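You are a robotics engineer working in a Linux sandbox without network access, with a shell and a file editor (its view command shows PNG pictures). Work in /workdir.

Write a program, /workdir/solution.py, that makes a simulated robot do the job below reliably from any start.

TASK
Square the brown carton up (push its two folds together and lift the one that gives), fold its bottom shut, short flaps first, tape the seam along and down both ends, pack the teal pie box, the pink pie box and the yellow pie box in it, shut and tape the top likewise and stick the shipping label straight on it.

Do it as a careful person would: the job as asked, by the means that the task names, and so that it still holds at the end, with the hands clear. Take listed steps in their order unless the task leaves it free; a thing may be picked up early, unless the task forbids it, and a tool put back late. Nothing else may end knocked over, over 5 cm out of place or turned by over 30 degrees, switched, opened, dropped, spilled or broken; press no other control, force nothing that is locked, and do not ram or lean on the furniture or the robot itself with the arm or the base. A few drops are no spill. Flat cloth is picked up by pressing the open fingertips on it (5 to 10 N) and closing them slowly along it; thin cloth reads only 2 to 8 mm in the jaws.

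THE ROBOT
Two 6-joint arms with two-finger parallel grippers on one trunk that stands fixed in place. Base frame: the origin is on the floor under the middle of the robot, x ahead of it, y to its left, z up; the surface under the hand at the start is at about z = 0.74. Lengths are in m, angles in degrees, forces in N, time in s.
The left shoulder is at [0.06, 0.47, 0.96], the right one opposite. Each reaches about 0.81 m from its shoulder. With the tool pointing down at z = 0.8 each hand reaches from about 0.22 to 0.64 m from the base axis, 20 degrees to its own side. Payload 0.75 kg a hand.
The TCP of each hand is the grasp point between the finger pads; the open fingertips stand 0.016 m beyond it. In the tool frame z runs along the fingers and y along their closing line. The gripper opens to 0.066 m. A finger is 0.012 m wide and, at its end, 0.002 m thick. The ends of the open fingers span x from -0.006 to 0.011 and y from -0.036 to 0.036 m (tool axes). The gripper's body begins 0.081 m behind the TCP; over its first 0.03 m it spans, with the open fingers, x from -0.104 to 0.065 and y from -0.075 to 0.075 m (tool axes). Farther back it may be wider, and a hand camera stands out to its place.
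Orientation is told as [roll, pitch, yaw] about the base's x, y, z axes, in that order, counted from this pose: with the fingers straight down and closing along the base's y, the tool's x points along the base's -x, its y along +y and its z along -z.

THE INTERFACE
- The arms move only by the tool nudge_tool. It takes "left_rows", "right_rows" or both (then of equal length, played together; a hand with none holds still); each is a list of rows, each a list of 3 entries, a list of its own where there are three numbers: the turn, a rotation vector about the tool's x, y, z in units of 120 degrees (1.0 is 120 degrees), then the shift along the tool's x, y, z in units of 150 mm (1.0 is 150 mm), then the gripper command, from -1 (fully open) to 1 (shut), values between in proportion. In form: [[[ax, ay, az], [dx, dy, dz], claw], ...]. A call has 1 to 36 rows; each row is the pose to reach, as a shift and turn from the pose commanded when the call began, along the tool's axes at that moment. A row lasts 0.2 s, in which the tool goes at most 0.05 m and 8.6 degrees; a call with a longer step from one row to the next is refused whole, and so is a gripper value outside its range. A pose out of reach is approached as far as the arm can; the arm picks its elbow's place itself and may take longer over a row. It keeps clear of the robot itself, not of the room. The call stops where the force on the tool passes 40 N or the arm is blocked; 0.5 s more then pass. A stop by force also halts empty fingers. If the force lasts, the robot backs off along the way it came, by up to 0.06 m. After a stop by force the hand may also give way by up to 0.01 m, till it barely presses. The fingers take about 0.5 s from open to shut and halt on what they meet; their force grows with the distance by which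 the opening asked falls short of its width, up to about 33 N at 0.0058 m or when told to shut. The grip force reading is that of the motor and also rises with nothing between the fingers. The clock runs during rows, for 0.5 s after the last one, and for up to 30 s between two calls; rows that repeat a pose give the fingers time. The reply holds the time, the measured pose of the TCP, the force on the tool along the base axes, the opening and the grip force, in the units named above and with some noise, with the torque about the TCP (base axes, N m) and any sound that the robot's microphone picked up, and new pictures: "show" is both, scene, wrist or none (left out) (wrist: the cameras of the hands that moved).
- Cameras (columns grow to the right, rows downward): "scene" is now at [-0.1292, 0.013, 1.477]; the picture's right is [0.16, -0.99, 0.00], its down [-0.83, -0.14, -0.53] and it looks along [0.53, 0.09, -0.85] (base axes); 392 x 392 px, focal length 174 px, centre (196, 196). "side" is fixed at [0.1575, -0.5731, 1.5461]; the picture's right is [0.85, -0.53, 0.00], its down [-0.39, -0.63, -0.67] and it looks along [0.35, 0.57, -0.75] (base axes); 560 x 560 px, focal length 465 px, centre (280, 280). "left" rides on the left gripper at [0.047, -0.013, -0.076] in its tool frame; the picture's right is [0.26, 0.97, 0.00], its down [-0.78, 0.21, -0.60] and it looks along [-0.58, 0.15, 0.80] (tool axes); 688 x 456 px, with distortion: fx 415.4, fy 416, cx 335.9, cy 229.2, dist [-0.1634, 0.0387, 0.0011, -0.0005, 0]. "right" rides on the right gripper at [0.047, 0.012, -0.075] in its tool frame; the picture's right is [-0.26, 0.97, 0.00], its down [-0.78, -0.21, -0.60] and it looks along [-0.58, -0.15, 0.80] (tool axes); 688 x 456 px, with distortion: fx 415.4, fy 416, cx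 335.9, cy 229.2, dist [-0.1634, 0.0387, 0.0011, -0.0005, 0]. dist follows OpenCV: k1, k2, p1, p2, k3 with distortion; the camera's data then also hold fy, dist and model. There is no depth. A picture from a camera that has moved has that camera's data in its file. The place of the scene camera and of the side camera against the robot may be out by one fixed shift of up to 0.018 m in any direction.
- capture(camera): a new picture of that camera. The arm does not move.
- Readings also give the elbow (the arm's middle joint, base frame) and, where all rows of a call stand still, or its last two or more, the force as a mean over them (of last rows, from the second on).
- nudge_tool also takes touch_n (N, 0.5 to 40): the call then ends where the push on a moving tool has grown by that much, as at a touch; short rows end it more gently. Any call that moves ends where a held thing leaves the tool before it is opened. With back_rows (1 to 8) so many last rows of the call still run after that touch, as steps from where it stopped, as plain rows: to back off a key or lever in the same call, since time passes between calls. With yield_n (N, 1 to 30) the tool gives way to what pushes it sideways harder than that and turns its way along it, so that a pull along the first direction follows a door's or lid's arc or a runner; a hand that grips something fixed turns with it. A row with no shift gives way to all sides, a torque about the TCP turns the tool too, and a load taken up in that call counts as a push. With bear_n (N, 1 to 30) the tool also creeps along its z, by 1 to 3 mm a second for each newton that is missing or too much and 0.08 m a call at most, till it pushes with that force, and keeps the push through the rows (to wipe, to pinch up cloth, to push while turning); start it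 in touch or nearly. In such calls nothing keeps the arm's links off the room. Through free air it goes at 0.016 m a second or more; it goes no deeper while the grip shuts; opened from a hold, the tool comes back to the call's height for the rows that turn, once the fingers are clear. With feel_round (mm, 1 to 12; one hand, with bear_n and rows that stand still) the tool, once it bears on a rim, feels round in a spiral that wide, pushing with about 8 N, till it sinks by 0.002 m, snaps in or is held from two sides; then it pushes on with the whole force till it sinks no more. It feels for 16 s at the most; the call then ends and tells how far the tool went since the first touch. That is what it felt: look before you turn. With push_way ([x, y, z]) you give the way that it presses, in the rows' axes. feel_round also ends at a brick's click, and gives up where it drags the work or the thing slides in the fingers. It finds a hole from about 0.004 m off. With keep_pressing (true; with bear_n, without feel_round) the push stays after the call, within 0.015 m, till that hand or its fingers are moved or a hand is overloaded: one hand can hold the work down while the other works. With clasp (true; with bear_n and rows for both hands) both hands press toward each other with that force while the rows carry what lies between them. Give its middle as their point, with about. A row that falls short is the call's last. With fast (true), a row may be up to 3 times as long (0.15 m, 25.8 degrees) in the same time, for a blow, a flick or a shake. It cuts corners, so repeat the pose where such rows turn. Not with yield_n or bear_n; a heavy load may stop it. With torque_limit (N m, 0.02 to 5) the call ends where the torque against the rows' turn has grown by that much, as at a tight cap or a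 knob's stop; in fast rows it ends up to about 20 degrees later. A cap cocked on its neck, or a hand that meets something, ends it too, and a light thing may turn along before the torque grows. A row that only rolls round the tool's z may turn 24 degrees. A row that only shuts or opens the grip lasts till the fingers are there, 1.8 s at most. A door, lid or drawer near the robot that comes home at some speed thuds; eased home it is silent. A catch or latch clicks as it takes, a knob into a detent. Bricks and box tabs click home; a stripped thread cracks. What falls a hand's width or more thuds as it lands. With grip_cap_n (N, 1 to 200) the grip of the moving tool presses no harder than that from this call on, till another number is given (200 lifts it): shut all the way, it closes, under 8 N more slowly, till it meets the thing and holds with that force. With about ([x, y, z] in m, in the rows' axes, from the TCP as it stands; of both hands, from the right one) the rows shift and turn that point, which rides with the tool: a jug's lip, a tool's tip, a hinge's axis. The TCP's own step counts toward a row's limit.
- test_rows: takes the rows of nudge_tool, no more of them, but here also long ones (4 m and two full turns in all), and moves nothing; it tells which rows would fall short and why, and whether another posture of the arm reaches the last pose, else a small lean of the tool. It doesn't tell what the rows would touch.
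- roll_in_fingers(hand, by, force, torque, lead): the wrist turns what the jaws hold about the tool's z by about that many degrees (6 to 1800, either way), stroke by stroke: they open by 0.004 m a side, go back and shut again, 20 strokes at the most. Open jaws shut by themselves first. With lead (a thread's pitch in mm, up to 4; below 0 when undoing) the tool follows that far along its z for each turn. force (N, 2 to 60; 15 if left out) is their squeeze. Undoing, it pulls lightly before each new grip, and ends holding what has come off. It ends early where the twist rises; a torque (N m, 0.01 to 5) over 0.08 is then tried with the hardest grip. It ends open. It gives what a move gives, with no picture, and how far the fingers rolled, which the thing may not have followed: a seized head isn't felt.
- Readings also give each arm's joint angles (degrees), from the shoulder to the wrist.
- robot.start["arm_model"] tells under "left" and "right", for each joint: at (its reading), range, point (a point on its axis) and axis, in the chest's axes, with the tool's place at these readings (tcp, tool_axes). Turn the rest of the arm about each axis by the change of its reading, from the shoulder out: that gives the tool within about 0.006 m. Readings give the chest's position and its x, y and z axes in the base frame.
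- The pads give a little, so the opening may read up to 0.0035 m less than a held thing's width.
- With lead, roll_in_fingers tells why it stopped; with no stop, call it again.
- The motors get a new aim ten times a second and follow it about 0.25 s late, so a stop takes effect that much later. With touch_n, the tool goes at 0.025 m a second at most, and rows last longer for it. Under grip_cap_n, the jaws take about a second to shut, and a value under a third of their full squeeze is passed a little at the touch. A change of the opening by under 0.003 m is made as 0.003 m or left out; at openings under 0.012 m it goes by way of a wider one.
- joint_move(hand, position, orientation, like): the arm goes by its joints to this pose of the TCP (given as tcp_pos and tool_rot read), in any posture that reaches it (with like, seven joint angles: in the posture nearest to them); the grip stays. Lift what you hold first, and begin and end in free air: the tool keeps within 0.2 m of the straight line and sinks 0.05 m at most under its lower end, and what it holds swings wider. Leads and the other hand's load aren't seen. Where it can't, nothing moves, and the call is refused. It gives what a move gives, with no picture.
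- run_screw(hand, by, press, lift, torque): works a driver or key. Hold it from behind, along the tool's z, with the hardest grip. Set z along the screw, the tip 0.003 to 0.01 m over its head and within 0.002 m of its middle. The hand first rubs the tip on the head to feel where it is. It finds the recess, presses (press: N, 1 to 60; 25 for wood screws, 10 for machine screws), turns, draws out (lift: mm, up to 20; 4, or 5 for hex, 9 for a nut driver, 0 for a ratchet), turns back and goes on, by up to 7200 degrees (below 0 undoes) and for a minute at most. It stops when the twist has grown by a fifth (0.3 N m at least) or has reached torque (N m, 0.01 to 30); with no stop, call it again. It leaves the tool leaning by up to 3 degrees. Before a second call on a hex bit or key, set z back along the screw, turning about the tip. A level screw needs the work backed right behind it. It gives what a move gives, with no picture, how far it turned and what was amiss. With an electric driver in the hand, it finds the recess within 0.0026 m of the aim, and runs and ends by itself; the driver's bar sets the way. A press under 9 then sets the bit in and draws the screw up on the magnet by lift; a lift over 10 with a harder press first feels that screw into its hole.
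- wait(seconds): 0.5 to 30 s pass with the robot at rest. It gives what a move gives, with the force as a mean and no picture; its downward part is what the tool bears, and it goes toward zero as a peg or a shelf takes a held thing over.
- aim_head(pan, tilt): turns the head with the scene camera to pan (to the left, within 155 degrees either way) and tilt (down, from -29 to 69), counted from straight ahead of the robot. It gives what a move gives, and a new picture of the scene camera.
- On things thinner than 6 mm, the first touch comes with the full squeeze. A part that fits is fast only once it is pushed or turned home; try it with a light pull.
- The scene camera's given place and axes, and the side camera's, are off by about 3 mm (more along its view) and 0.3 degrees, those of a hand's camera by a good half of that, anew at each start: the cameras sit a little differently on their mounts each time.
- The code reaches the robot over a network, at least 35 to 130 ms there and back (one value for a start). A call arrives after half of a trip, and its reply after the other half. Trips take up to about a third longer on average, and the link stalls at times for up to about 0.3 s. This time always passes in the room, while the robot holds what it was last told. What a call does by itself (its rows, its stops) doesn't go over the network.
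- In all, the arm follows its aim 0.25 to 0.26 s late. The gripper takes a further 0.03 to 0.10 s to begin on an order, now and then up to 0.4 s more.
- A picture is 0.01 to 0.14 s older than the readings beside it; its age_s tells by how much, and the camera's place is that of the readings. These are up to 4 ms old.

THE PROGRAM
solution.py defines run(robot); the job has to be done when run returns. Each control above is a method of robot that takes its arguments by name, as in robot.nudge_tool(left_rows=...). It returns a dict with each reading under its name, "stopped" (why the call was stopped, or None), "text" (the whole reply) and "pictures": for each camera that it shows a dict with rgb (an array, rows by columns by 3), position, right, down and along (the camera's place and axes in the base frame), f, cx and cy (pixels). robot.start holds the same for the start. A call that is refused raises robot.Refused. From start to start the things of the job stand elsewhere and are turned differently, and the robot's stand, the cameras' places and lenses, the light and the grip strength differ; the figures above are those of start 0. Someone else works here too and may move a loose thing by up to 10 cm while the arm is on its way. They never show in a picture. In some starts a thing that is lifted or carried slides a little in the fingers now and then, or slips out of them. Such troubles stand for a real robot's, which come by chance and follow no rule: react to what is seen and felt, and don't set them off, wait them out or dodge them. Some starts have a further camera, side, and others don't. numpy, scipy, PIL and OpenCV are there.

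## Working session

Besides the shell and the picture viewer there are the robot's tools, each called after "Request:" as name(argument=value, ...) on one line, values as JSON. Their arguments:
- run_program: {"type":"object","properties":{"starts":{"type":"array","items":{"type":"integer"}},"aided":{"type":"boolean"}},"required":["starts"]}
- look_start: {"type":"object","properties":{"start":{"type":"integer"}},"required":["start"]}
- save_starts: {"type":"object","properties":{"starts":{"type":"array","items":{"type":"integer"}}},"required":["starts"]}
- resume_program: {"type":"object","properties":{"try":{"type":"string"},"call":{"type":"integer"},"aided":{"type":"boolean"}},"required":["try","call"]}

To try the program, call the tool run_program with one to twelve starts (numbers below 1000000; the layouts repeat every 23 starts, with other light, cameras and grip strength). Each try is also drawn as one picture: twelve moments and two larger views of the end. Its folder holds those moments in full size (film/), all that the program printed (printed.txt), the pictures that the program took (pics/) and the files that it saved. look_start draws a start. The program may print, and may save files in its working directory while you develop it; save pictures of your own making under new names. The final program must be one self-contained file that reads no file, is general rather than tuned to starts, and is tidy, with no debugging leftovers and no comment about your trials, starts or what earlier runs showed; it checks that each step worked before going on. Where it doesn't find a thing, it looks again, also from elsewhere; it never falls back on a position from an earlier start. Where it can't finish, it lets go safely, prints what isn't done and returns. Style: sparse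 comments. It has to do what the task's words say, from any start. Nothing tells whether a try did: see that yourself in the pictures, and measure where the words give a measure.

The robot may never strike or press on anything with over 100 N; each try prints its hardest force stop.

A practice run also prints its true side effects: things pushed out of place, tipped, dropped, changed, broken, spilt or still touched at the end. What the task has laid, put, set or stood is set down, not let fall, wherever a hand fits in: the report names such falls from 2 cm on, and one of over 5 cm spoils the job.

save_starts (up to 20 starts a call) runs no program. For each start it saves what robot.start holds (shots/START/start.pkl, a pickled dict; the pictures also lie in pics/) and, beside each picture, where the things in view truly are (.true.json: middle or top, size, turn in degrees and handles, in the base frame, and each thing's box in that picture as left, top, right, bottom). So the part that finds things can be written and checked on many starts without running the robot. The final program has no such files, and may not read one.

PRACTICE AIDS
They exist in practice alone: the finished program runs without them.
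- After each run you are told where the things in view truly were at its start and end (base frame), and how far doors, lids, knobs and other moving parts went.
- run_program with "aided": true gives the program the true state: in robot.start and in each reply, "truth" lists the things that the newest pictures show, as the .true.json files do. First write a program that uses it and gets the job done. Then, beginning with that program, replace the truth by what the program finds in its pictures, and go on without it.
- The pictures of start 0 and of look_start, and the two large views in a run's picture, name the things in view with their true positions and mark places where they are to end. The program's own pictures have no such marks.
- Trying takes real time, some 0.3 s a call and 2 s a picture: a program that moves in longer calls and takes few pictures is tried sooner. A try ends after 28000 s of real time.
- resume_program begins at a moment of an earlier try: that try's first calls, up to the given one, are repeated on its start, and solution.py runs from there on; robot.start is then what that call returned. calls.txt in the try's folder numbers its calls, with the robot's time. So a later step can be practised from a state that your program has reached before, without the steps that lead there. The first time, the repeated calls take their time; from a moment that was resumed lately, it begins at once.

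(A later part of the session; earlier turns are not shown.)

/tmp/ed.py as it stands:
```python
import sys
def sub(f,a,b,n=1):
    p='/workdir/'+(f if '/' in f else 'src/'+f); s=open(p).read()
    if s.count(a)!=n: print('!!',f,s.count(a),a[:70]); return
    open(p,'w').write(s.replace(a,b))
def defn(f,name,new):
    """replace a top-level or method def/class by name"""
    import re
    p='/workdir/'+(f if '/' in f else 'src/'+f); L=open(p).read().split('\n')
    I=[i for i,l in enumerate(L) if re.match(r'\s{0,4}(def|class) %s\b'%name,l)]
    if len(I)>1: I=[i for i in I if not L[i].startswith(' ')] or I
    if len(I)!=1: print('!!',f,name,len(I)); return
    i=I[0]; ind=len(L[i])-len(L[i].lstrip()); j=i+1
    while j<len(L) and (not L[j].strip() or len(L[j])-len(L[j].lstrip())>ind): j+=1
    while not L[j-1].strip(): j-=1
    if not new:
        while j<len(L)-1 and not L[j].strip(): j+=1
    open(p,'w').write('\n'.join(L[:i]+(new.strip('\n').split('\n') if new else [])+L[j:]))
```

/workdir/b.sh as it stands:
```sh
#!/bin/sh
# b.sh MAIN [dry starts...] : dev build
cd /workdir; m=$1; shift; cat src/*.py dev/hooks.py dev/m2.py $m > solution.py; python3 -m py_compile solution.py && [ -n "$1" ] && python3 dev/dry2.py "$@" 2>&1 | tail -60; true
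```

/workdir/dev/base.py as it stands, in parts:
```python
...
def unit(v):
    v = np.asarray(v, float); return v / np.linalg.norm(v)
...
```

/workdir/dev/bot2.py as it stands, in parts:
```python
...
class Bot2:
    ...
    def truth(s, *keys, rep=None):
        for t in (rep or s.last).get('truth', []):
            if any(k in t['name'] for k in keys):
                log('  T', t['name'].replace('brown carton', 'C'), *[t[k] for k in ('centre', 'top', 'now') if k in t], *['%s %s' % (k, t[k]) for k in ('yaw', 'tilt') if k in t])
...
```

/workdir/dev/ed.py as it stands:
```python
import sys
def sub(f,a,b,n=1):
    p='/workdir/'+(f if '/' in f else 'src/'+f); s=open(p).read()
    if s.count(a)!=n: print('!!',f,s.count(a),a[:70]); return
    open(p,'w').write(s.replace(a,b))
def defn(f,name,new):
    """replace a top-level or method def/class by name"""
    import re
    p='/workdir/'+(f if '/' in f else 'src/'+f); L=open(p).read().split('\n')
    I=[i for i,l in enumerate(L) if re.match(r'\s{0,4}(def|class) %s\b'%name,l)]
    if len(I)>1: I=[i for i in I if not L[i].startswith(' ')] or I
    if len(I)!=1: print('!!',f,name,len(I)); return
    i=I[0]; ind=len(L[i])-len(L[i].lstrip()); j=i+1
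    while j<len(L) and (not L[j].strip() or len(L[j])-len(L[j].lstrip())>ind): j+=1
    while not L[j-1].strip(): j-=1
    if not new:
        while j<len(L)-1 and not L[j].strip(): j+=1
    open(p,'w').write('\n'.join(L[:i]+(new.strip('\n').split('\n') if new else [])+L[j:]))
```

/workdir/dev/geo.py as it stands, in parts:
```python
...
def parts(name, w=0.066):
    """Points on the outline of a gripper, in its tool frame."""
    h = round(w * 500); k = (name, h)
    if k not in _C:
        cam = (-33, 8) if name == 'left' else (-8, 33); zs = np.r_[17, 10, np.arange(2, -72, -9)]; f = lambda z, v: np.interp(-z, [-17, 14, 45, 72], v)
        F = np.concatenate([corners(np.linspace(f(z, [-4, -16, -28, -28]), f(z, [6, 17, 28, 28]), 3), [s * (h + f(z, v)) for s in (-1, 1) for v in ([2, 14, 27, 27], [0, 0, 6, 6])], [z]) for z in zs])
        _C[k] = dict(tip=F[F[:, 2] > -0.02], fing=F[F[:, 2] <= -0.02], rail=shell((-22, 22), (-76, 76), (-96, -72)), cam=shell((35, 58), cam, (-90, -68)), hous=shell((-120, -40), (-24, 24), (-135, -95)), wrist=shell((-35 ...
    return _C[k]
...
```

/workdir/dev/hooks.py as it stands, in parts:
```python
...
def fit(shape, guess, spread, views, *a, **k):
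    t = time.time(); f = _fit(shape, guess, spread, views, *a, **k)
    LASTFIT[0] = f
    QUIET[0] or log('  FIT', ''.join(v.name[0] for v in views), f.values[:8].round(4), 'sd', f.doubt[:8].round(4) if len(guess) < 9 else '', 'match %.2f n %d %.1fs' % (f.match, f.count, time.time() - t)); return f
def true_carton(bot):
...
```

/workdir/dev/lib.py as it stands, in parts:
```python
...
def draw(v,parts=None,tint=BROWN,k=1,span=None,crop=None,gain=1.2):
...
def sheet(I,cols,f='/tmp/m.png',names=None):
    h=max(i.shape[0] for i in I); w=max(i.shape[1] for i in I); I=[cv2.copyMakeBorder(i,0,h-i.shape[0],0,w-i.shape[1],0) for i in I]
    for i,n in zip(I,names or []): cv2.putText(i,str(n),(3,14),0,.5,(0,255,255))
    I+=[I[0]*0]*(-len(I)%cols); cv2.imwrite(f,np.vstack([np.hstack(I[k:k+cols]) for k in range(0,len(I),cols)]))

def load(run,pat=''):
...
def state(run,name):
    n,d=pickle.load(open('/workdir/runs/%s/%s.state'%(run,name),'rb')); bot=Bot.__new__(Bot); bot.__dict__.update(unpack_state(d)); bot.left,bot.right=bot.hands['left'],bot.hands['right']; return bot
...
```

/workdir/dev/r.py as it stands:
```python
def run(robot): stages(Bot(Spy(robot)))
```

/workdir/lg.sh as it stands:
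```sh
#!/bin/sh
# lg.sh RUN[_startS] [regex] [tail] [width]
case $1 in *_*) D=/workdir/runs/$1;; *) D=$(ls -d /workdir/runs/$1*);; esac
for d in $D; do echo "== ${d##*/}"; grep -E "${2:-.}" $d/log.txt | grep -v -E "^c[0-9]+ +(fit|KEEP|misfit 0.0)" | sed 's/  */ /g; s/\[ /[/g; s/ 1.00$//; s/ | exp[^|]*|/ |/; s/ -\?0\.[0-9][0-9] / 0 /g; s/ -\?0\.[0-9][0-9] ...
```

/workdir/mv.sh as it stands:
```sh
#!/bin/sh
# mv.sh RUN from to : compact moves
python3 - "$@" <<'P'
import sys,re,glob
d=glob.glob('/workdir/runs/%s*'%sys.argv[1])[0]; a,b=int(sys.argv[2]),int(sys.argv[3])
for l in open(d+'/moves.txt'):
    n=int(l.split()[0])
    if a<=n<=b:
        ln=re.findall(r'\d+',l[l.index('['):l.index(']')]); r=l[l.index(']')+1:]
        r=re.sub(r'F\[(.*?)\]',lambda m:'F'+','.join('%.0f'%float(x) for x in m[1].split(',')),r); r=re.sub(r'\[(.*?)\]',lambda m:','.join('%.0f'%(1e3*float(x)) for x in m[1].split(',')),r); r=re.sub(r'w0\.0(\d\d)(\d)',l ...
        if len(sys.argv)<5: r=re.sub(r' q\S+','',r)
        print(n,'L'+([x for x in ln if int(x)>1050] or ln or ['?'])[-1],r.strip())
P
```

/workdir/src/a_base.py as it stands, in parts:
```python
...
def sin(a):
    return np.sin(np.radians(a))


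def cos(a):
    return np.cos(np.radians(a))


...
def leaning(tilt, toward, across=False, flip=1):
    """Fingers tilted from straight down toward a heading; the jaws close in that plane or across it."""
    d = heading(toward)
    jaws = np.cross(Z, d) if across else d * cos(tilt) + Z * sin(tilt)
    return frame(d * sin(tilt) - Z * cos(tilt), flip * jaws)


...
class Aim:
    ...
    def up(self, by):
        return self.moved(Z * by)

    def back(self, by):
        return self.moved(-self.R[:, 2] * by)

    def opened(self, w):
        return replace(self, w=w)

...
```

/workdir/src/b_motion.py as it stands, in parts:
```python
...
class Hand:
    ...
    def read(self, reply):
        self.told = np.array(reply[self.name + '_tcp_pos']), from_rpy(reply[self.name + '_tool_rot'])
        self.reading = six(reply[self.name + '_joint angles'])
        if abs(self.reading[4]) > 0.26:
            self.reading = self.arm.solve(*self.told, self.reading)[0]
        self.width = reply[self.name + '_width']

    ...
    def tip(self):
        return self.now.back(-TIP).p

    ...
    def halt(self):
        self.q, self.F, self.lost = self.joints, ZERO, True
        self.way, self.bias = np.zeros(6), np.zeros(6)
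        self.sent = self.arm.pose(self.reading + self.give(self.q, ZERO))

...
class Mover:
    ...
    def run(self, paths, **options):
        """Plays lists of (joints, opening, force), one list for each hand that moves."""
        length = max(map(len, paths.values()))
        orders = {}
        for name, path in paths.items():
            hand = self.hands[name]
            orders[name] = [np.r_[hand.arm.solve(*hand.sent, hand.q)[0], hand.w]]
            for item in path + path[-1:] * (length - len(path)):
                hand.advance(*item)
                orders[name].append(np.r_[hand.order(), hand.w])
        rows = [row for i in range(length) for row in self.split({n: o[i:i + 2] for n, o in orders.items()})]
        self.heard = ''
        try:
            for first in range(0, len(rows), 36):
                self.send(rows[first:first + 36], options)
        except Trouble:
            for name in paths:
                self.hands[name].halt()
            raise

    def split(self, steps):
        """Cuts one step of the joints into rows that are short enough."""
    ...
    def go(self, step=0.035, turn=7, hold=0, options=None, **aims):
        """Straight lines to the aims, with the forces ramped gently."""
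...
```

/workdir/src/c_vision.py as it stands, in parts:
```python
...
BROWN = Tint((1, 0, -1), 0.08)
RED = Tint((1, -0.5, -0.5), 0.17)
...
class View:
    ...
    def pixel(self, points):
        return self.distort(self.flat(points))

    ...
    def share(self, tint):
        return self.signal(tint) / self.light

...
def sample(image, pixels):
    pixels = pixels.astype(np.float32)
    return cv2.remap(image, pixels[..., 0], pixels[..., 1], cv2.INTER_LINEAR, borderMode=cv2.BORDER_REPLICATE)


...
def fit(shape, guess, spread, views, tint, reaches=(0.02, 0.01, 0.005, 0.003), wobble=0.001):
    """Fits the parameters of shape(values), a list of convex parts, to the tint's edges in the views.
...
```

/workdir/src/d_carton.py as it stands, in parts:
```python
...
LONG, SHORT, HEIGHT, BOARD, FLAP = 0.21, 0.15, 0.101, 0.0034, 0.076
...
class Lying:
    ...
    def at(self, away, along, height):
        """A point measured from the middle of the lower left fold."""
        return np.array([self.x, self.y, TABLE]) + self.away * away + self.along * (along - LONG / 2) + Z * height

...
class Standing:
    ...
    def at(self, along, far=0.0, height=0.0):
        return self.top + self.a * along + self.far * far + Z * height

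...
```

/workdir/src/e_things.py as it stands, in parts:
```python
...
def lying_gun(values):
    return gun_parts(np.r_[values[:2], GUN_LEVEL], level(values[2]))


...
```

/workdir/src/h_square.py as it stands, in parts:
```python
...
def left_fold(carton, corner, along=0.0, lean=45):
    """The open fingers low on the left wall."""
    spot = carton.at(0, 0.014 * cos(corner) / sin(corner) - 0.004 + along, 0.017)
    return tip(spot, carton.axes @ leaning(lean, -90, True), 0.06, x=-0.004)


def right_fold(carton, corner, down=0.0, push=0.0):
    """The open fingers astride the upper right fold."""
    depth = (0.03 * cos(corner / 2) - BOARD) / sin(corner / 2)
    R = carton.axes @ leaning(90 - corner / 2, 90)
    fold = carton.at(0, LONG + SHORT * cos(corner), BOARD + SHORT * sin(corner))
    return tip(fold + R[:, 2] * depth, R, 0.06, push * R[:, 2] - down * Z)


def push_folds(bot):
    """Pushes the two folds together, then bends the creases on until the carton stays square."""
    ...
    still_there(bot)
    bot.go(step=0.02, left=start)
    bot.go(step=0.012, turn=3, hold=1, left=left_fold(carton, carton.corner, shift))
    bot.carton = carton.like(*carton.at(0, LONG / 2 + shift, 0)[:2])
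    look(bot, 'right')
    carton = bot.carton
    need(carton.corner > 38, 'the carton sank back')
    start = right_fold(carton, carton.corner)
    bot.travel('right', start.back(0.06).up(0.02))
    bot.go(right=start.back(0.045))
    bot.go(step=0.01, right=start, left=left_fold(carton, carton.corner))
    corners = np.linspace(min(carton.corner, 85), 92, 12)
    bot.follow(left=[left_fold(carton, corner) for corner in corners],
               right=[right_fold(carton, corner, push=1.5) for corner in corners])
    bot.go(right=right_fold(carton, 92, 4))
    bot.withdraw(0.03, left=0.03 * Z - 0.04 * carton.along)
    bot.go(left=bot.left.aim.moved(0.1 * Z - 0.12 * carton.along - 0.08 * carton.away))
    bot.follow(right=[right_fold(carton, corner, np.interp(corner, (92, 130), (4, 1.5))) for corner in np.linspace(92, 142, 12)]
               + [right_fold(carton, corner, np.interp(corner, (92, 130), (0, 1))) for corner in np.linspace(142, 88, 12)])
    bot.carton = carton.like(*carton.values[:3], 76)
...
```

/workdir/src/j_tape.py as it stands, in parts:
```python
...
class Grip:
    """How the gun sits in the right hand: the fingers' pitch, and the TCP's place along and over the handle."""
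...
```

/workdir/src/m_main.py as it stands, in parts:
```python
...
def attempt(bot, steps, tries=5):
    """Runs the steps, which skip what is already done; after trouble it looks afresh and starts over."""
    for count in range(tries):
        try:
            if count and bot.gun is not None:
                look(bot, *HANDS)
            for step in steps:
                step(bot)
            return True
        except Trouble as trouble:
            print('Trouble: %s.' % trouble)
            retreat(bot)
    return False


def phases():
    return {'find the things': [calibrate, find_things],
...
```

```bash
cd /workdir && cat > /tmp/e1.py <<'E'
exec(open('/workdir/dev/ed.py').read())
defn('h_square.py','right_fold','''
def right_fold(carton, corner, down=0.0, push=0.0):
    """The fingers astride the upper right fold; they open with it, so that they don't wedge."""
    half = min(0.033, 0.041 * sin(corner / 2) + BOARD * cos(corner / 2))
    depth = (half * cos(corner / 2) - BOARD) / sin(corner / 2)
    R = carton.axes @ leaning(90 - corner / 2, 90)
    fold = carton.at(0, LONG + SHORT * cos(corner), BOARD + SHORT * sin(corner))
    return tip(fold + R[:, 2] * depth, R, min(0.066, 2 * half + 0.005), push * R[:, 2] - down * Z)
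''')
sub('h_square.py',"""start.back(0.06).up(0.02))
    bot.go(right=start.back(0.045))
    bot.go(step=0.01, right=start, left=left_fold(carton, carton.corner))
""","""start.back(0.06).up(0.02).opened(0.066))
    bot.go(right=start.back(0.04).opened(0.066))
    bot.go(step=0.01, right=start.opened(0.066), left=left_fold(carton, carton.corner))
    bot.go(hold=1, right=start)
""")
sub('b_motion.py',"""        except Trouble:
            for name in paths:
                self.hands[name].halt()
            raise
""","""        except Trouble as trouble:
            for name, hand in self.hands.items():
                hand.lost = True
                if name in paths or name + ' hand' in str(trouble):
                    hand.halt()
            raise
""")
E
python3 /tmp/e1.py; ./b.sh dev/r.py 22 | cut -c1-300
```

```text
The carton is packed, taped and labelled.
22 c558 T/look:1209 arms 14 | turn_over:1428 arms 16 | shut_long:1621 rshort 12 | take_gun:1706 r:gun -11 | take_pie:1911 l:teal -15 l:pink -15 l:yellow -15 | bend_flap:1871 arms 1 | take_gun:1706b r:gun -11 | stick_lab:1997 l:feeder -2 | stick_lab:2007 rshort 2
```

Request:
run_program(starts=[22,9], aided=true)

```text
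start 22: the program ran to its end; ended at 711 s after 448 calls; force stops 0; side effects: pie box was let fall 3 cm into its place; picture: runs/072_start22/film.png
truly, at the start (base frame, m): brown carton middle [0.465, -0.065, 0.742], turned -90.0 degrees; pie box middle [0.43, 0.125, 0.762], turned 0.0 degrees; brown carton inside top [0.42, -0.065, 0.818], turned -90.0 degrees; pie box middle [0.43, 0.205, 0.762], turned 0.0 degrees; pie box middle [0.43, 0.285, 0.762], turned 0.0 degrees; shipping label middle [0.62, 0.16, 0.815], turned -90.0 degrees; order tray middle [0.43, 0.205, 0.745], turned -90.0 degrees; brown carton left bottom flap middle [0.38, -0.035, 0.748], turned to 0.0 degrees (shut 90.0, open 0.0); brown carton front bottom flap middle [0.376, -0.065, 0.742], turned to 0.0 degrees (shut 90.0, open 0.0); brown carton back bottom flap middle [0.376, -0.215, 0.751], turned to 0.0 degrees (shut 90.0, open 0.0); brown carton left wall middle [0.465, -0.035, 0.748], turned to 2.0 degrees (shut 90.0, open 0.0); brown carton right bottom flap middle [0.38, -0.245, 0.744], turned to -0.0 degrees (shut 90.0, open 0.0); brown carton back wall middle [0.465, -0.215, 0.751], turned to 178.0 degrees (shut 90.0, open 0.0); brown carton right wall middle [0.465, -0.245, 0.744], turned to 2.0 degrees (shut 90.0, open 0.0); label feeder middle [0.646, 0.16, 0.777], turned -90.0 degrees; brown carton left top flap middle [0.55, -0.035, 0.748], turned to 0.0 degrees (shut 90.0, open 0.0)
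truly, at the end (base frame, m): brown carton middle [0.351, -0.124, 0.792], turned 178.0 degrees; pie box middle [0.408, -0.059, 0.765], turned 91.0 degrees; brown carton inside top [0.354, -0.048, 0.748], turned 178.0 degrees; pie box middle [0.43, 0.205, 0.762], turned 0.0 degrees; pie box middle [0.43, 0.285, 0.762], turned 0.0 degrees; shipping label middle [0.62, 0.16, 0.815], turned -90.0 degrees; brown carton back top flap middle [0.349, 0.029, 0.881], turned to 1.3 degrees (shut 90.0, open 0.0); brown carton right top flap middle [0.244, -0.044, 0.877], turned to -0.0 degrees (shut 90.0, open 0.0); brown carton front top flap middle [0.351, -0.152, 0.87], turned to -45.6 degrees (shut 90.0, open 0.0); brown carton back wall middle [0.349, 0.029, 0.792], turned to 92.6 degrees (shut 90.0, open 0.0); brown carton left top flap middle [0.457, -0.05, 0.877], turned to 0.6 degrees (shut 90.0, open 0.0); brown carton right wall middle [0.244, -0.044, 0.792], turned to 87.4 degrees (shut 90.0, open 0.0); brown carton back bottom flap middle [0.348, -0.009, 0.742], turned to 90.1 degrees (shut 90.0, open 0.0); brown carton right bottom flap middle [0.282, -0.044, 0.746], turned to 89.8 degrees (shut 90.0, open 0.0); brown carton left wall middle [0.457, -0.05, 0.792], turned to 87.4 degrees (shut 90.0, open 0.0); brown carton front bottom flap middle [0.353, -0.086, 0.742], turned to 90.1 degrees (shut 90.0, open 0.0)
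truly, parts that move: brown carton left bottom flap turns from 90 (shut) to 0 (open) degrees: 0 at the start, 0 to 124.5 on the way, 89.8 at the end; brown carton front bottom flap turns from 90 (shut) to 0 (open) degrees: 0 at the start, -1.4 to 90.3 on the way, 90.1 at the end; brown carton back bottom flap turns from 90 (shut) to 0 (open) degrees: 0 at the start, -1.6 to 90.3 on the way, 90.1 at the end; brown carton left wall turns from 90 (shut) to 0 (open) degrees: 2 at the start, 2 to 124.1 on the way, 87.4 at the end; brown carton right bottom flap turns from 90 (shut) to 0 (open) degrees: -0 at the start, -0 to 106.8 on the way, 89.8 at the end; brown carton back wall turns from 90 (shut) to 0 (open) degrees: 178 at the start, 55.9 to 178 on the way, 92.6 at the end; brown carton right wall turns from 90 (shut) to 0 (open) degrees: 2 at the start, 2 to 124.2 on the way, 87.4 at the end; brown carton left top flap turns from 90 (shut) to 0 (open) degrees: 0 at the start, 0 to 0.6 on the way, 0.6 at the end
Trouble: a hand met something on its way.
Trouble: the teal pie box was not found.
Trouble: the teal pie box was not found.
Trouble: the teal pie box was not found.

start 9: the program ran to its end; ended at 586 s after 345 calls; force stops 0; side effects: none; picture: runs/072_start9/film.png
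truly, at the start (base frame, m): brown carton middle [0.429, -0.1, 0.742], turned -103.0 degrees; pie box middle [0.448, 0.114, 0.762], turned -2.0 degrees; brown carton inside top [0.386, -0.09, 0.818], turned -103.0 degrees; pie box middle [0.451, 0.194, 0.762], turned -2.0 degrees; pie box middle [0.453, 0.274, 0.762], turned -2.0 degrees; shipping label middle [0.67, 0.162, 0.815], turned -119.0 degrees; brown carton front bottom flap middle [0.343, -0.08, 0.742], turned to 0.0 degrees (shut 90.0, open 0.0); brown carton left bottom flap middle [0.353, -0.052, 0.748], turned to 0.0 degrees (shut 90.0, open 0.0); order tray middle [0.451, 0.194, 0.745], turned -92.0 degrees; brown carton back bottom flap middle [0.309, -0.226, 0.751], turned to 0.0 degrees (shut 90.0, open 0.0); brown carton left wall middle [0.436, -0.071, 0.748], turned to 2.0 degrees (shut 90.0, open 0.0); brown carton back wall middle [0.395, -0.246, 0.751], turned to 178.0 degrees (shut 90.0, open 0.0); brown carton left top flap middle [0.519, -0.09, 0.748], turned to 0.0 degrees (shut 90.0, open 0.0); brown carton front top flap middle [0.516, -0.12, 0.742], turned to 0.0 degrees (shut 90.0, open 0.0); brown carton back top flap middle [0.482, -0.266, 0.751], turned to 0.0 degrees (shut 90.0, open 0.0); label feeder middle [0.692, 0.149, 0.777], turned -119.0 degrees
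truly, at the end (base frame, m): brown carton middle [0.34, -0.158, 0.866], turned -34.0 degrees; pie box middle [0.448, 0.114, 0.762], turned -2.0 degrees; pie box middle [0.451, 0.194, 0.762], turned -2.0 degrees; pie box middle [0.453, 0.274, 0.762], turned -2.0 degrees; shipping label middle [0.67, 0.162, 0.815], turned -119.0 degrees; brown carton front bottom flap middle [0.357, -0.132, 0.94], turned to 52.9 degrees (shut 90.0, open 0.0); brown carton back bottom flap middle [0.414, -0.059, 0.94], turned to 52.8 degrees (shut 90.0, open 0.0); brown carton left bottom flap middle [0.328, -0.059, 0.914], turned to 88.7 degrees (shut 90.0, open 0.0); brown carton right bottom flap middle [0.444, -0.132, 0.914], turned to 88.7 degrees (shut 90.0, open 0.0); brown carton left wall middle [0.297, -0.036, 0.866], turned to 87.5 degrees (shut 90.0, open 0.0); brown carton back wall middle [0.431, -0.033, 0.866], turned to 92.5 degrees (shut 90.0, open 0.0); brown carton right wall middle [0.475, -0.155, 0.866], turned to 87.5 degrees (shut 90.0, open 0.0); brown carton left top flap middle [0.297, -0.036, 0.782], turned to 0.0 degrees (shut 90.0, open 0.0); brown carton front top flap middle [0.341, -0.157, 0.778], turned to 1.7 degrees (shut 90.0, open 0.0); brown carton back top flap middle [0.431, -0.034, 0.778], turned to 0.7 degrees (shut 90.0, open 0.0); brown carton right top flap middle [0.474, -0.155, 0.782], turned to 0.0 degrees (shut 90.0, open 0.0)
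truly, parts that move: brown carton front bottom flap turns from 90 (shut) to 0 (open) degrees: 0 at the start, -1.5 to 90.3 on the way, 52.9 at the end; brown carton left bottom flap turns from 90 (shut) to 0 (open) degrees: 0 at the start, 0 to 119 on the way, 88.7 at the end; brown carton back bottom flap turns from 90 (shut) to 0 (open) degrees: 0 at the start, -1.6 to 90.3 on the way, 52.8 at the end; brown carton left wall turns from 90 (shut) to 0 (open) degrees: 2 at the start, 2 to 124.9 on the way, 87.5 at the end; brown carton back wall turns from 90 (shut) to 0 (open) degrees: 178 at the start, 55.1 to 178 on the way, 92.5 at the end; brown carton left top flap turns from 90 (shut) to 0 (open) degrees: 0 at the start, 0 to 0 on the way, 0 at the end; brown carton front top flap turns from 90 (shut) to 0 (open) degrees: 0 at the start, -6.3 to 2 on the way, 1.7 at the end; brown carton back top flap turns from 90 (shut) to 0 (open) degrees: 0 at the start, -0.9 to 4 on the way, 0.7 at the end
Trouble: a move was stopped: stopped in row 11 (right hand): the held thing left the tool; the commanded pose is now the measured one.
Trouble: the tape gun was not seen from close by.
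Trouble: the right hand cannot reach its place.
Trouble: the right hand cannot reach its place.
```

```bash
cd /workdir && ./lg.sh 072_start22 'look|TROUBLE|vacated|find|FIT|touch|heard' 80 150 | sed -n '/bring_to_work/,$p' | head -32; ./lg.sh 072_start9 'look|TROUBLE|vacated|find|FIT|touch|heard' 80 150 | tail -n +12 | head -32
```

```text
c206 look bring_to_work s0.76,0.78 | got 401 -118 150 87 0 0 67 59 | true 400 -119 149 87 0 -1 64 50
c229 look shut_tape s0.80 | got 402 -118 148 88 92 1 89 89 | true 403 -118 147 87 90 -1 90 90
c243 look shut_tape s0.80 | got 402 -116 147 88 91 89 90 90 | true 402 -119 147 87 90 90 90 90
c245 find tape gun 643 -517 0 m0.76 | err None
c247 FIT r [0.6436 -0.5172 0.2998] sd [0.0011 0.0008 0.133 ] match 0 n 36 0.0s
c264 touch {'r': 5.9}
c265 TEXT ['heard: rip, rip']
c272 TEXT ['heard: rip']
c272 touch {'r': 3.3}
c273 TEXT ['heard: rip']
c274 TEXT ['heard: rip, rip, rip, rip']
c278 TEXT ['heard: rip, rip']
c281 TEXT ['heard: rip, rip, rip']
c287 TEXT ['heard: rip']
c287 touch {'r': 12.2}
c288 TEXT ['heard: rip']
c290 TEXT ['heard: snap']
c308 look shut_tape s0.78 | got 409 -123 149 87 88 84 90 90 | true 409 -124 149 87 90 90 90 90
c328 look turn_back s0.80 | got 384 -113 68 93 2 0 2 0 | true 385 -113 68 93 1 0 0 -0
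c330 find teal pie box 432 119 0 m0.48 | err 2 -6 0.83
c330 find pink pie box 431 207 0 m0.79 | err 1 2 0.60
c330 find yellow pie box 431 288 0 m0.66 | err 1 3 0.29
c343 look open_for_packing s0.71 | got 350 -45 0 93 2 1 1 0 | true 351 -46 -1 93 2 0 0 -0
c365 look open_for_packing s0.70 | got 349 -44 -2 92 -46 2 1 0 | true 351 -46 -2 93 -46 1 0 -0
c368 look pack_pies s0.60,0.69 | got 348 -43 -1 92 -46 2 1 -78 | true 351 -46 -2 93 -46 1 0 -0
c370 find teal pie box 432 127 0 m0.71 | err 2 2 0.34
c383 TROUBLE pack_pies a hand met something on its way [1948, 1936]
c396 look pack_pies s0.57,0.57,0.23,0.06,0.46,-0.17,-0.28,-0.25 | got 347 -45 -1 92 -46 2 1 -80 | true 350 -47 -2 93 -46 1 0 -0
c398 find teal pie box None m0.00 | err None
c398 find pink pie box 432 207 0 m0.81 | err 2 2 0.57
c398 find yellow pie box 431 287 0 m0.62 | err 1 2 0.24
c400 find teal pie box None m0.00 | err None
c78 touch {'l': 4.8, 'r': 2.4}
c104 look square_up s0.90 | got 471 -72 -90 62 | true 474 -70 -90 62
c111 look square_up s0.90 | got 474 -143 -89 45 | true 478 -142 -89 46
c131 look square_up s0.83 | got 476 -142 -88 76 | true 479 -140 -88 76
c146 look turn_over s0.72 | got 408 -129 90 76 0 -1 0 0 | true 411 -128 90 76 0 0 0 0
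c170 look bottom_shorts s0.82 | got 400 -136 90 87 1 0 65 0 | true 404 -134 90 87 0 0 65 0
c190 look bottom_shorts s0.83 | got 402 -133 91 90 0 0 64 41 | true 406 -132 91 90 0 0 61 50
c203 look bring_to_work s0.79 | got 405 -120 149 87 0 0 64 48 | true 407 -118 150 87 0 0 61 50
c225 look shut_tape s0.80 | got 396 -108 148 88 96 0 89 88 | true 398 -106 148 87 90 -1 90 90
c239 look shut_tape s0.90 | got 396 -106 145 87 92 88 90 90 | true 399 -105 145 87 90 90 90 90
c241 find tape gun 651 -564 -13 m0.71 | err None
c243 FIT r [0.6501 -0.5655 -12.8759] sd [0.0009 0.001 0.1552] match 0 n 28 0.0s
c258 TROUBLE shut_tape a move was stopped: row 11 (right hand): the held thing left the tool[1782]
c269 look shut_tape s0.67,0.75 | got 397 -107 146 88 53 67 90 90 | true 398 -107 146 88 53 53 89 89
c289 look shut_tape s0.72 | got 391 -99 145 88 88 53 89 89 | true 390 -94 146 87 90 43 90 90
c303 look shut_tape s0.88 | got 386 -96 145 87 92 87 90 90 | true 389 -95 146 87 90 90 90 90
c305 find tape gun None m0.46 | err None
c307 find tape gun 627 -513 -20 m0.54 | err None
c309 FIT r [0.6323 -0.5178 -17.5191] sd [0.001 0.0011 0.1391] match 0 n 13 0.0s
c311 find tape gun None m0.32 | err None
c313 find tape gun 574 -539 -48 m0.62 | err -66 -34 -33
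c316 FIT r [0.5741 -0.5388 -48.0033] sd [0.006 0.006 2. ] match 0 n 0 0.0s
c319 find tape gun None m0.47 | err None
c321 find tape gun 572 -539 -49 m0.57 | err -67 -34 -34
c323 FIT r [0.5724 -0.5394 -48.9171] sd [0.006 0.006 2. ] match 0 n 0 0.0s
c323 TROUBLE shut_tape the tape gun was not seen from close by [1780, 1701]
c336 look shut_tape s0.64,0.74 | got 385 -96 146 88 53 66 90 89 | true 386 -96 146 88 53 53 89 89
c336 TROUBLE bring_to_work the right hand cannot reach its place [1581, 1476, 1386]
c343 look bring_to_work s0.73 | got 385 -96 146 87 53 66 90 89 | true 386 -96 146 88 53 53 89 89
c343 TROUBLE bring_to_work the right hand cannot reach its place [1581, 1476, 1386]
```

```bash
cd /workdir && sed -i "s/'match %.2f n/'m%.2f n/" dev/hooks.py; ./mv.sh 072_start22 376 384; ./mv.sh 072_start9 249 259 q; ls runs/072_start22/v | sed -n '/024[5-9]/,/030[6-8]/p' | tr '\n' ' '; cat > /tmp/t2.py <<'E'
exec(open('/workdir/dev/lib.py').read())
I=[draw(load('072_start22','0247')[0],lying_gun([.6436,-.5172,.3]),RED)]
I+=[draw(load('072_start9',k)[0],lying_gun([.639,-.505,-15]),RED) for k in('0305','0307')]
V=[v for v in load('072_start22','shut_tape') if 250<int(v.file[:4])<300]
I+=[draw(V[0]),draw(V[1],k=3,crop=(np.array([.5,-.2,1.05]),(688,456)))]
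I+=[draw(load('072_start22','0308')[0])]
sheet([cv2.resize(i,None,fx=.62,fy=.62,interpolation=cv2.INTER_AREA) for i in I],3)
print(load('072_start9','0313')[0].truth.get('red tape gun'))
E
python3 /tmp/t2.py
```

```text
376 L471 l 431,121,782 F5,-4,-1 w47
377 L1915 l 430,121,822 F-0,-0,-7 w47
378 L1916 l 431,120,950 F0,0,-5 w47
380 L1932 l 413,136,1013 F1,-1,-4 w47
381 L1932 l 351,54,976 F8,-10,0 w47
382 L1933 l 390,-57,882 F-7,12,-1 w47
383 L1935 l 391,-60,828 F-1,-1,12 w47
249 L471 r 483,-486,775 F3,1,-1 w23 q6,26,122,-60,20,-107
250 L1710 r 489,-487,899 F1,-1,-11 w22 q6,9,117,-32,36,-140
251 L1782 r 557,-428,958 F-2,1,-2 w0 q8,15,93,-11,50,-106
252 L1722 r 474,-484,899 F9,1,-2 w0 q7,6,121,-35,33,-136
254 L1723 r 478,-487,874 F1,0,3 w0 q6,9,123,-42,28,-128
255 L1725 r 476,-488,790 F-1,-0,3 w0 q6,22,125,-68,20,-100
256 L1727 r 472,-487,771 F-2,0,4 w0 q6,26,125,-75,19,-92
257 L471 r 473,-488,771 F-4,-1,3 w45 q6,26,125,-75,18,-93
258 L1729 r 441,-465,838 F6,1,-4 w45 q11,10,131,-54,25,-111
0245_shut_tape_right.pkl 0247_shut_tape_right.pkl 0258_shut_tape_right.pkl 0259_shut_tape_scene.pkl 0306_shut_tape_scene.pkl None
```

View /tmp/m.png

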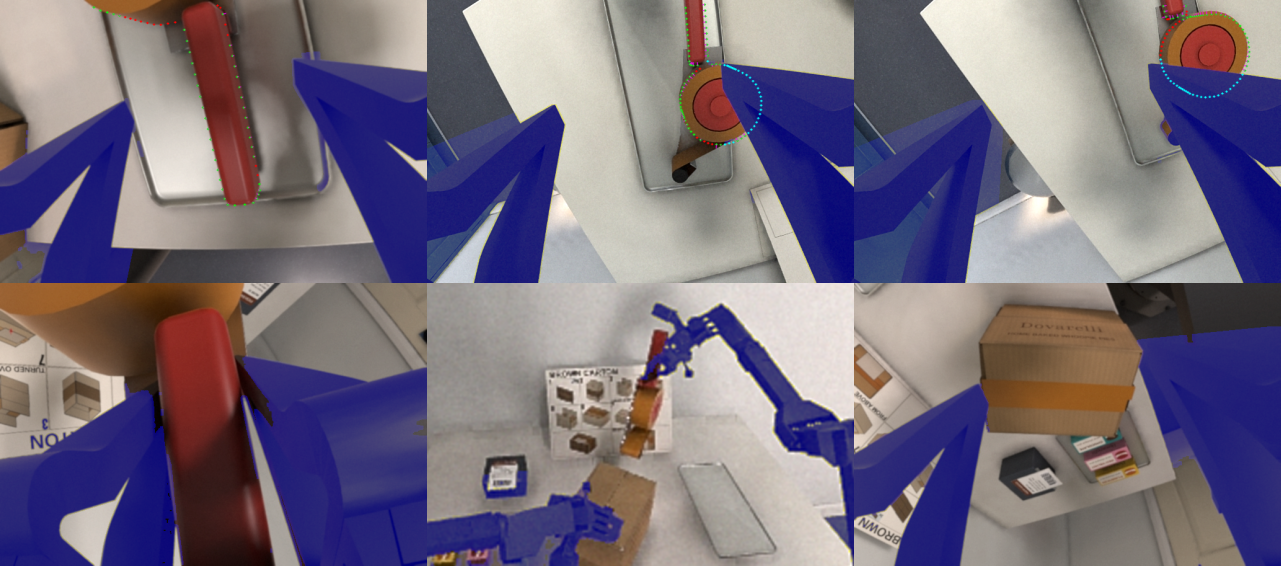

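```bash
cd /workdir && cat dev/e41.py | cut -c1-260 | tail -32; grep -E "pie|down|place|low" runs/055*/log.txt | cut -c1-170 | head -14
```

```text
def run(robot):
    b=restore(robot,54,'P'); o,psi,th=top_of(b,(np.array([0.39,-0.1135,0.7923]),standing(68,False),88),False); world(o,psi,0,0,None,0)
    PP=pies(b,('scene','side')); X,Y=0.345,-0.045
    g=lambda x,y,psi,th,**k: twist(np.array([x,y,0.8428]),psi,1,th,0,-1,s=-0.078,r=0.054,**k)
    b.go(left=dict(by=[0,0.1,0.05]),right=dict(by=Z*0.08)); d=g(*o[:2],psi,0,w=0.04,back=0.07); b.jmove('right',d['p'],d['R'],then=path([(*o[:2],psi,0),(X,Y,0,0),(X,Y,0,-95)],g))
    b.go(right=d); b.go(right=g(*o[:2],psi,0,w=0.04)); b.go(right=dict(w=0),hold=2); b.show('hold',['right'],q=True); world(None,0)
    b.play({'right':[row(d) for d in path([(*o[:2],psi,0),(X+.01,-.1,0,0),(X,Y,0,0)],g)]}); b.settle('right')
    o,psi,th=top_of(b,(np.array([X,Y,0.7923]),standing(0,False),88),False); psi=(psi+90)%180-90
    f=lambda **k: twist(o,psi,-1,0,-15,-1,s=0.035,r=0.056,**k)
    d=f(w=0.04,back=0.06); b.jmove('left',d['p'],d['R']); b.go(left=d); b.go(left=f(w=0.04)); b.go(left=dict(w=0),hold=2); b.show('both',q=True); t0=0
    for top in (-30,-60,-97,-52):
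        b.play({'right':[row(g(X,Y,0,t)) for t in np.linspace(t0,top,8)],'left':[(b.L.q,0,-Z*2)]}); b.show(str(top)); pose(b,('side',)); t0=top
    b.go(right=dict(F=-Z*2)); b.go(left=dict(w=0.03,F=O3),hold=1); b.go(left=dict(by=Z*0.06)); keep(b,'splay')
    for (c,yaw),(s,tilt,z) in zip(PP,((0.050,-18,0.7735),(-0.050,18,0.7735),(0,0,0.7625))):
        world(None,0); b.go(right=g(X,Y-0.065,0,-52,F=1),step=0.015)
        az=(yaw-10)%180+10; d=pie_tool(c,az,along=-0.003,up=0.07); b.jgo(left=dict(d,p=d['p']+Z*0.1)); b.go(left=d); b.go(left=pie_tool(c,az,along=-0.003,up=0.025)); b.settle('left'); b.go(left=pie_tool(c,az,along=-0.003),step=0.012); b.settle('left')
        b.go(left=dict(w=0),hold=5,kw=dict(grip_cap_n=6)); b.show('grip',['left'],q=True); log(b.L.grip); b.L.load=1
        b.go(left=dict(by=Z*0.04),step=0.012); b.go(left=dict(by=Z*0.13)); b.show('up',['left']); pies(b)
        b.go(right=g(X,Y,0,-52,F=1),step=0.015); b.settle('right')
        o,psi,th=top_of(b,(np.array([X,Y,0.7923]),standing(0,False),88),False); psi=(psi+90)%180-90; world(o,psi,0,0,-52,0)
        P=lambda s,y,z,tilt,w=0: pie_tool(np.r_[(o+hd(psi)*s+hd(psi+90)*y)[:2],z],psi+90,tilt=tilt,along=-0.003,w=w)
        b.jgo(left=P(0,0.1,0.948,0)); b.play({'left':[row(d) for d in path([(0,0.1,0.948,0),(0,0.005,0.948,0),(0,-0.006,0.93,0),(s,-0.006,0.86,tilt)],P)]}); b.settle('left'); b.go(left=P(s,-0.006,z+0.02,tilt),step=0.02); b.settle('left'); b.show('in',['left'],
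        b.go(left=dict(w=0.057),hold=2); b.play({'left':[row(d) for d in path([(s,-0.006,z,tilt,0.057),(s,-0.006,0.86,tilt,0.057),(0,0,0.93,0,0.057)],P)]}); pies(b,('left',)); pose(b,('side',)); b.go(left=P(0,0.1,0.948,0,0.066))
    keep(b,'packed')
   pies [([0.43, 0.125, 0.762], 0.0, 0), ([0.43, 0.205, 0.762], 0.0, 0), ([0.43, 0.285, 0.762], 0.0, 0)]
   pies [([0.43, 0.125, 0.762], 0.0, 0), ([0.43, 0.205, 0.762], 0.0, 0), ([0.43, 0.285, 0.762], 0.0, 0)]
   pies [([0.431, 0.121, 0.934], 0.0, 1), ([0.43, 0.205, 0.762], 0.0, 0), ([0.43, 0.285, 0.762], 0.0, 0)]
   pies [([0.397, -0.046, 0.787], -90.0, 17), ([0.43, 0.205, 0.762], 0.0, 0), ([0.43, 0.285, 0.762], 0.0, 0)]
down c348 l p [ 0.393 -0.048  0.796] dp [ 3.2 -0.2  3.4] dq [-0.4 -0.1 -0.4  0.4  0.1 -0.2] F [ 1. -2.  6.] w 0.047
   pies [([0.4, -0.048, 0.773], -90.0, 18), ([0.43, 0.205, 0.762], 0.0, 0), ([0.43, 0.285, 0.762], 0.0, 0)]
   pies [([0.4, -0.048, 0.766], -89.0, 1), ([0.43, 0.205, 0.762], 0.0, 0), ([0.43, 0.285, 0.762], 0.0, 0)]
   pies [([0.396, -0.096, 0.781], -89.0, 14), ([0.43, 0.2, 0.93], 0.0, 0), ([0.43, 0.285, 0.762], 0.0, 0)]
   pies [([0.402, -0.048, 0.768], -89.0, 1), ([0.298, -0.045, 0.793], -91.0, 18), ([0.43, 0.285, 0.762], 0.0, 0)]
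down c379 l p [ 0.304 -0.049  0.792] dp [-0.5 -0.4 -0.2] dq [ 0.  -0.1  0.2  0.1 -0.2  0. ] F [ 1. -2.  3.] w 0.0467
   pies [([0.402, -0.048, 0.768], -89.0, 1), ([0.298, -0.045, 0.772], -91.0, 18), ([0.43, 0.285, 0.762], 0.0, 0)]
   pies [([0.402, -0.048, 0.768], -89.0, 1), ([0.296, -0.045, 0.766], -89.0, 1), ([0.43, 0.285, 0.762], 0.0, 0)]
   pies [([0.391, -0.095, 0.78], -89.0, 13), ([0.285, -0.094, 0.78], -88.0, 13), ([0.43, 0.282, 0.933], 0.0, 0)]
   pies [([0.398, -0.047, 0.766], -90.0, 1), ([0.292, -0.043, 0.766], -89.0, 1), ([0.343, -0.044, 0.774], -91.0, 1)]
```

```bash
cd /workdir && ls runs/072_start22/pics/*side*; python3 - <<'E'
import glob,cv2,numpy as np
f=sorted(glob.glob('/workdir/runs/072_start22/pics/*side*.png'))[1]; n=int(f.split('/')[-1][:3])
a=cv2.imread(f)[150:400,100:350]; b=cv2.imread(f.replace('%03d_side'%n,'%03d_scene'%(n-1)))[140:265,110:235]
cv2.imwrite('/tmp/m.png',np.hstack([cv2.resize(x,(560,560),interpolation=cv2.INTER_CUBIC) for x in(a,b)]))
E
```

```text
runs/072_start22/pics/000_side.json
runs/072_start22/pics/000_side.png
runs/072_start22/pics/422_side.json
runs/072_start22/pics/422_side.png
runs/072_start22/pics/447_side.json
runs/072_start22/pics/447_side.png
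runs/072_start22/pics/466_side.json
runs/072_start22/pics/466_side.png
runs/072_start22/pics/485_side.json
runs/072_start22/pics/485_side.png
```

View /tmp/m.png

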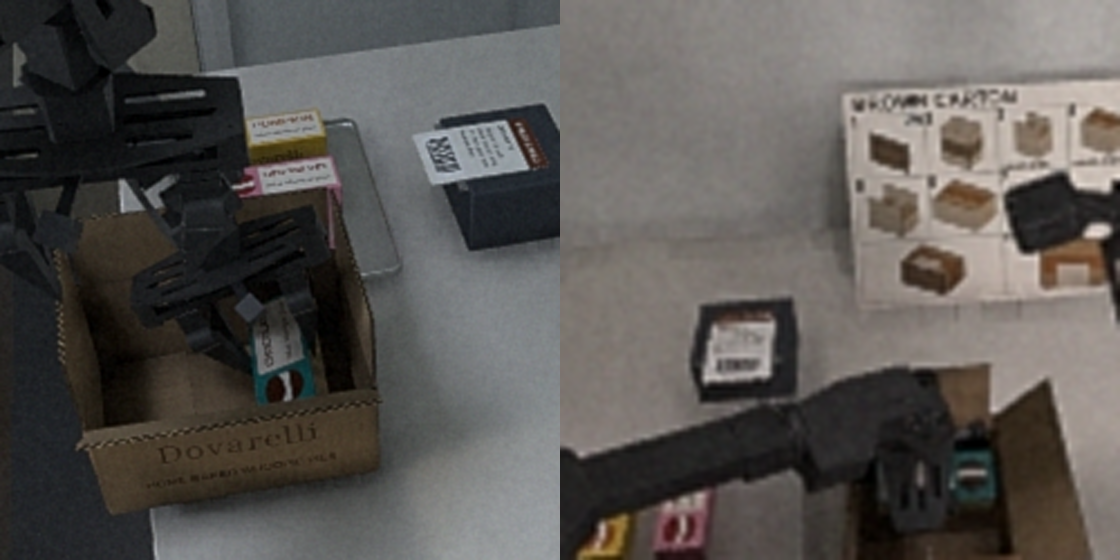

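```bash
cd /workdir && grep -n "def pie_tool" -A3 dev/*.py | cut -c1-260 | head -5; cat > /tmp/t2.py <<'E'
exec(open('/workdir/dev/lib.py').read())
V=load('072_start22','0258')+load('072_start22','0259'); b=state('072_start22','bring_to_work'); b.right.reading=V[0].reading; now=b.right.now
print([(k,v) for k,v in V[1].truth.items() if 'gun' in k],[(k,v) for k,v in V[0].truth.items() if 'gun' in k])
V[0].hidden*=0
for g in ((50,-.19,-.006),(40,-.18,0),(60,-.2,0)):
  for W in (V[:1],V[1:],V):
    f=fit(lambda v:Grip(*v).parts(now),g,(8,.008,.006),W,RED,(0.03,.015,.008,.004,.002)); print(f.values,f.doubt,f.match,f.count)
P=Grip(*f.values).parts(now); print(V[0].depth(np.concatenate(P)).min())
sheet([draw(V[0],P,RED),draw(V[1],P,RED,k=4,crop=(np.array([.5,-.2,1.08]),(400,456)))],2)
E
python3 /tmp/t2.py
```

```text
dev/st.py:230:def pie_tool(c,az,lam=7,tilt=0,deep=0.015,w=0.066,up=0,along=0):
dev/st.py-231-    """c: pie centre; az: its long axis, toward the camera; tilt turns it about that axis."""
dev/st.py-232-    A=ex(hd(az)*np.radians(tilt)); R=A@lean(lam,az+180,True,1)
dev/st.py-233-    if R[:,0]@hd(az)<0: R=R@rz(np.pi)
[('red tape gun', [{'name': 'red tape gun', 'centre': [0.589, -0.24, 1.079], 'size': [0.307, 0.125, 0.058], 'yaw': 141.0, 'tilt': 92, 'foot_top_z': [0.914, 1.245], 'handles': [[0.595, -0.247, 1.174]]}])] [('red tape gun', [{'name': 'red tape gun', 'centre': [0.589, -0.24, 1.079], 'size': [0.307, 0.125, 0.058], 'yaw': 141.0, 'tilt': 92, 'foot_top_z': [0.914, 1.244], 'handles': [[0.595, -0.247, 1.174]]}])]
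[52.5527 -0.1886 -0.0052] [0.7702 0.0012 0.0007] 0.3684210526315789 14
[51.1322 -0.1853 -0.0052] [0.4995 0.0017 0.0012] 0.7228915662650602 60
[51.0194 -0.1848 -0.0049] [0.4689 0.0012 0.0006] 0.5819672131147541 71
[52.8446 -0.1882 -0.0052] [0.7676 0.0012 0.0006] 0.34210526315789475 13
[51.0778 -0.1843 -0.005 ] [0.4975 0.0017 0.0012] 0.7439024390243902 61
[51.3877 -0.1816 -0.0057] [0.4372 0.0009 0.0007] 0.5630252100840336 67
[52.3355 -0.1882 -0.0051] [0.678  0.0012 0.0006] 0.35 14
[51.1741 -0.1862 -0.005 ] [0.4961 0.0016 0.0012] 0.6823529411764706 58
[51.1668 -0.1856 -0.005 ] [0.4684 0.0012 0.0005] 0.5950413223140496 72
0.038667515659508725
```

View /tmp/m.png

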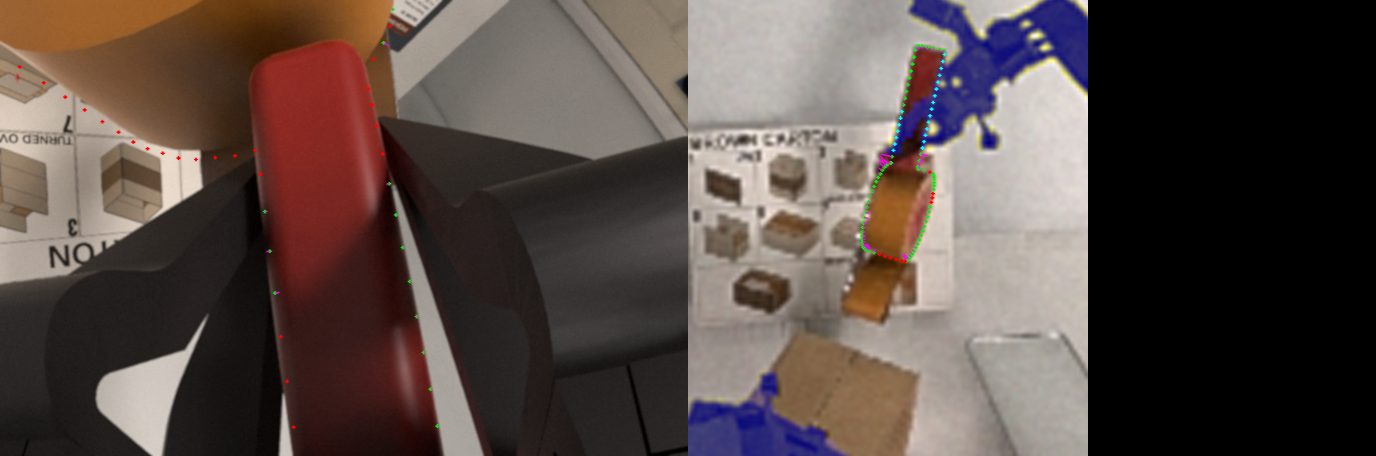

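```bash
cd /workdir && cat > /tmp/t2.py <<'E'
exec(open('/workdir/dev/lib.py').read())
V=[load('072_start22',k)[0] for k in('0306','0307','0308')]; c=state('072_start22','shut_tape').carton; I=[]
for v in V:
    s=np.arange(-.19,.19,.001); f=np.arange(-.075,.075,.001); E=LONG/2+BOARD
    P=np.array([[c.at(np.clip(a,-E,E),b,BOARD/2-max(0,abs(a)-E)) for a in s] for b in f]); px=v.pixel(P); im=sample(v.rgb,px)[...,::-1]; sh=sample(v.share(BROWN),px)
    I+=[im,cv2.cvtColor((sh*600).clip(0,255).astype(np.uint8),cv2.COLOR_GRAY2BGR)]; print(v.name,np.median(sh[60:90,100:280]),np.median(sh[15:40,100:280]),[round(unit(v.p-c.at(e*E))@c.a*e,2) for e in(-1,1)])
sheet(I[::2]+I[1::2],3)
E
python3 /tmp/t2.py
```

```text
scene 0.31778255 0.14787655 [np.float64(-0.7), np.float64(0.54)]
left 0.31777802 0.15510206 [np.float64(-0.69), np.float64(0.29)]
right 0.36820453 0.15514588 [np.float64(-0.25), np.float64(-0.31)]
```

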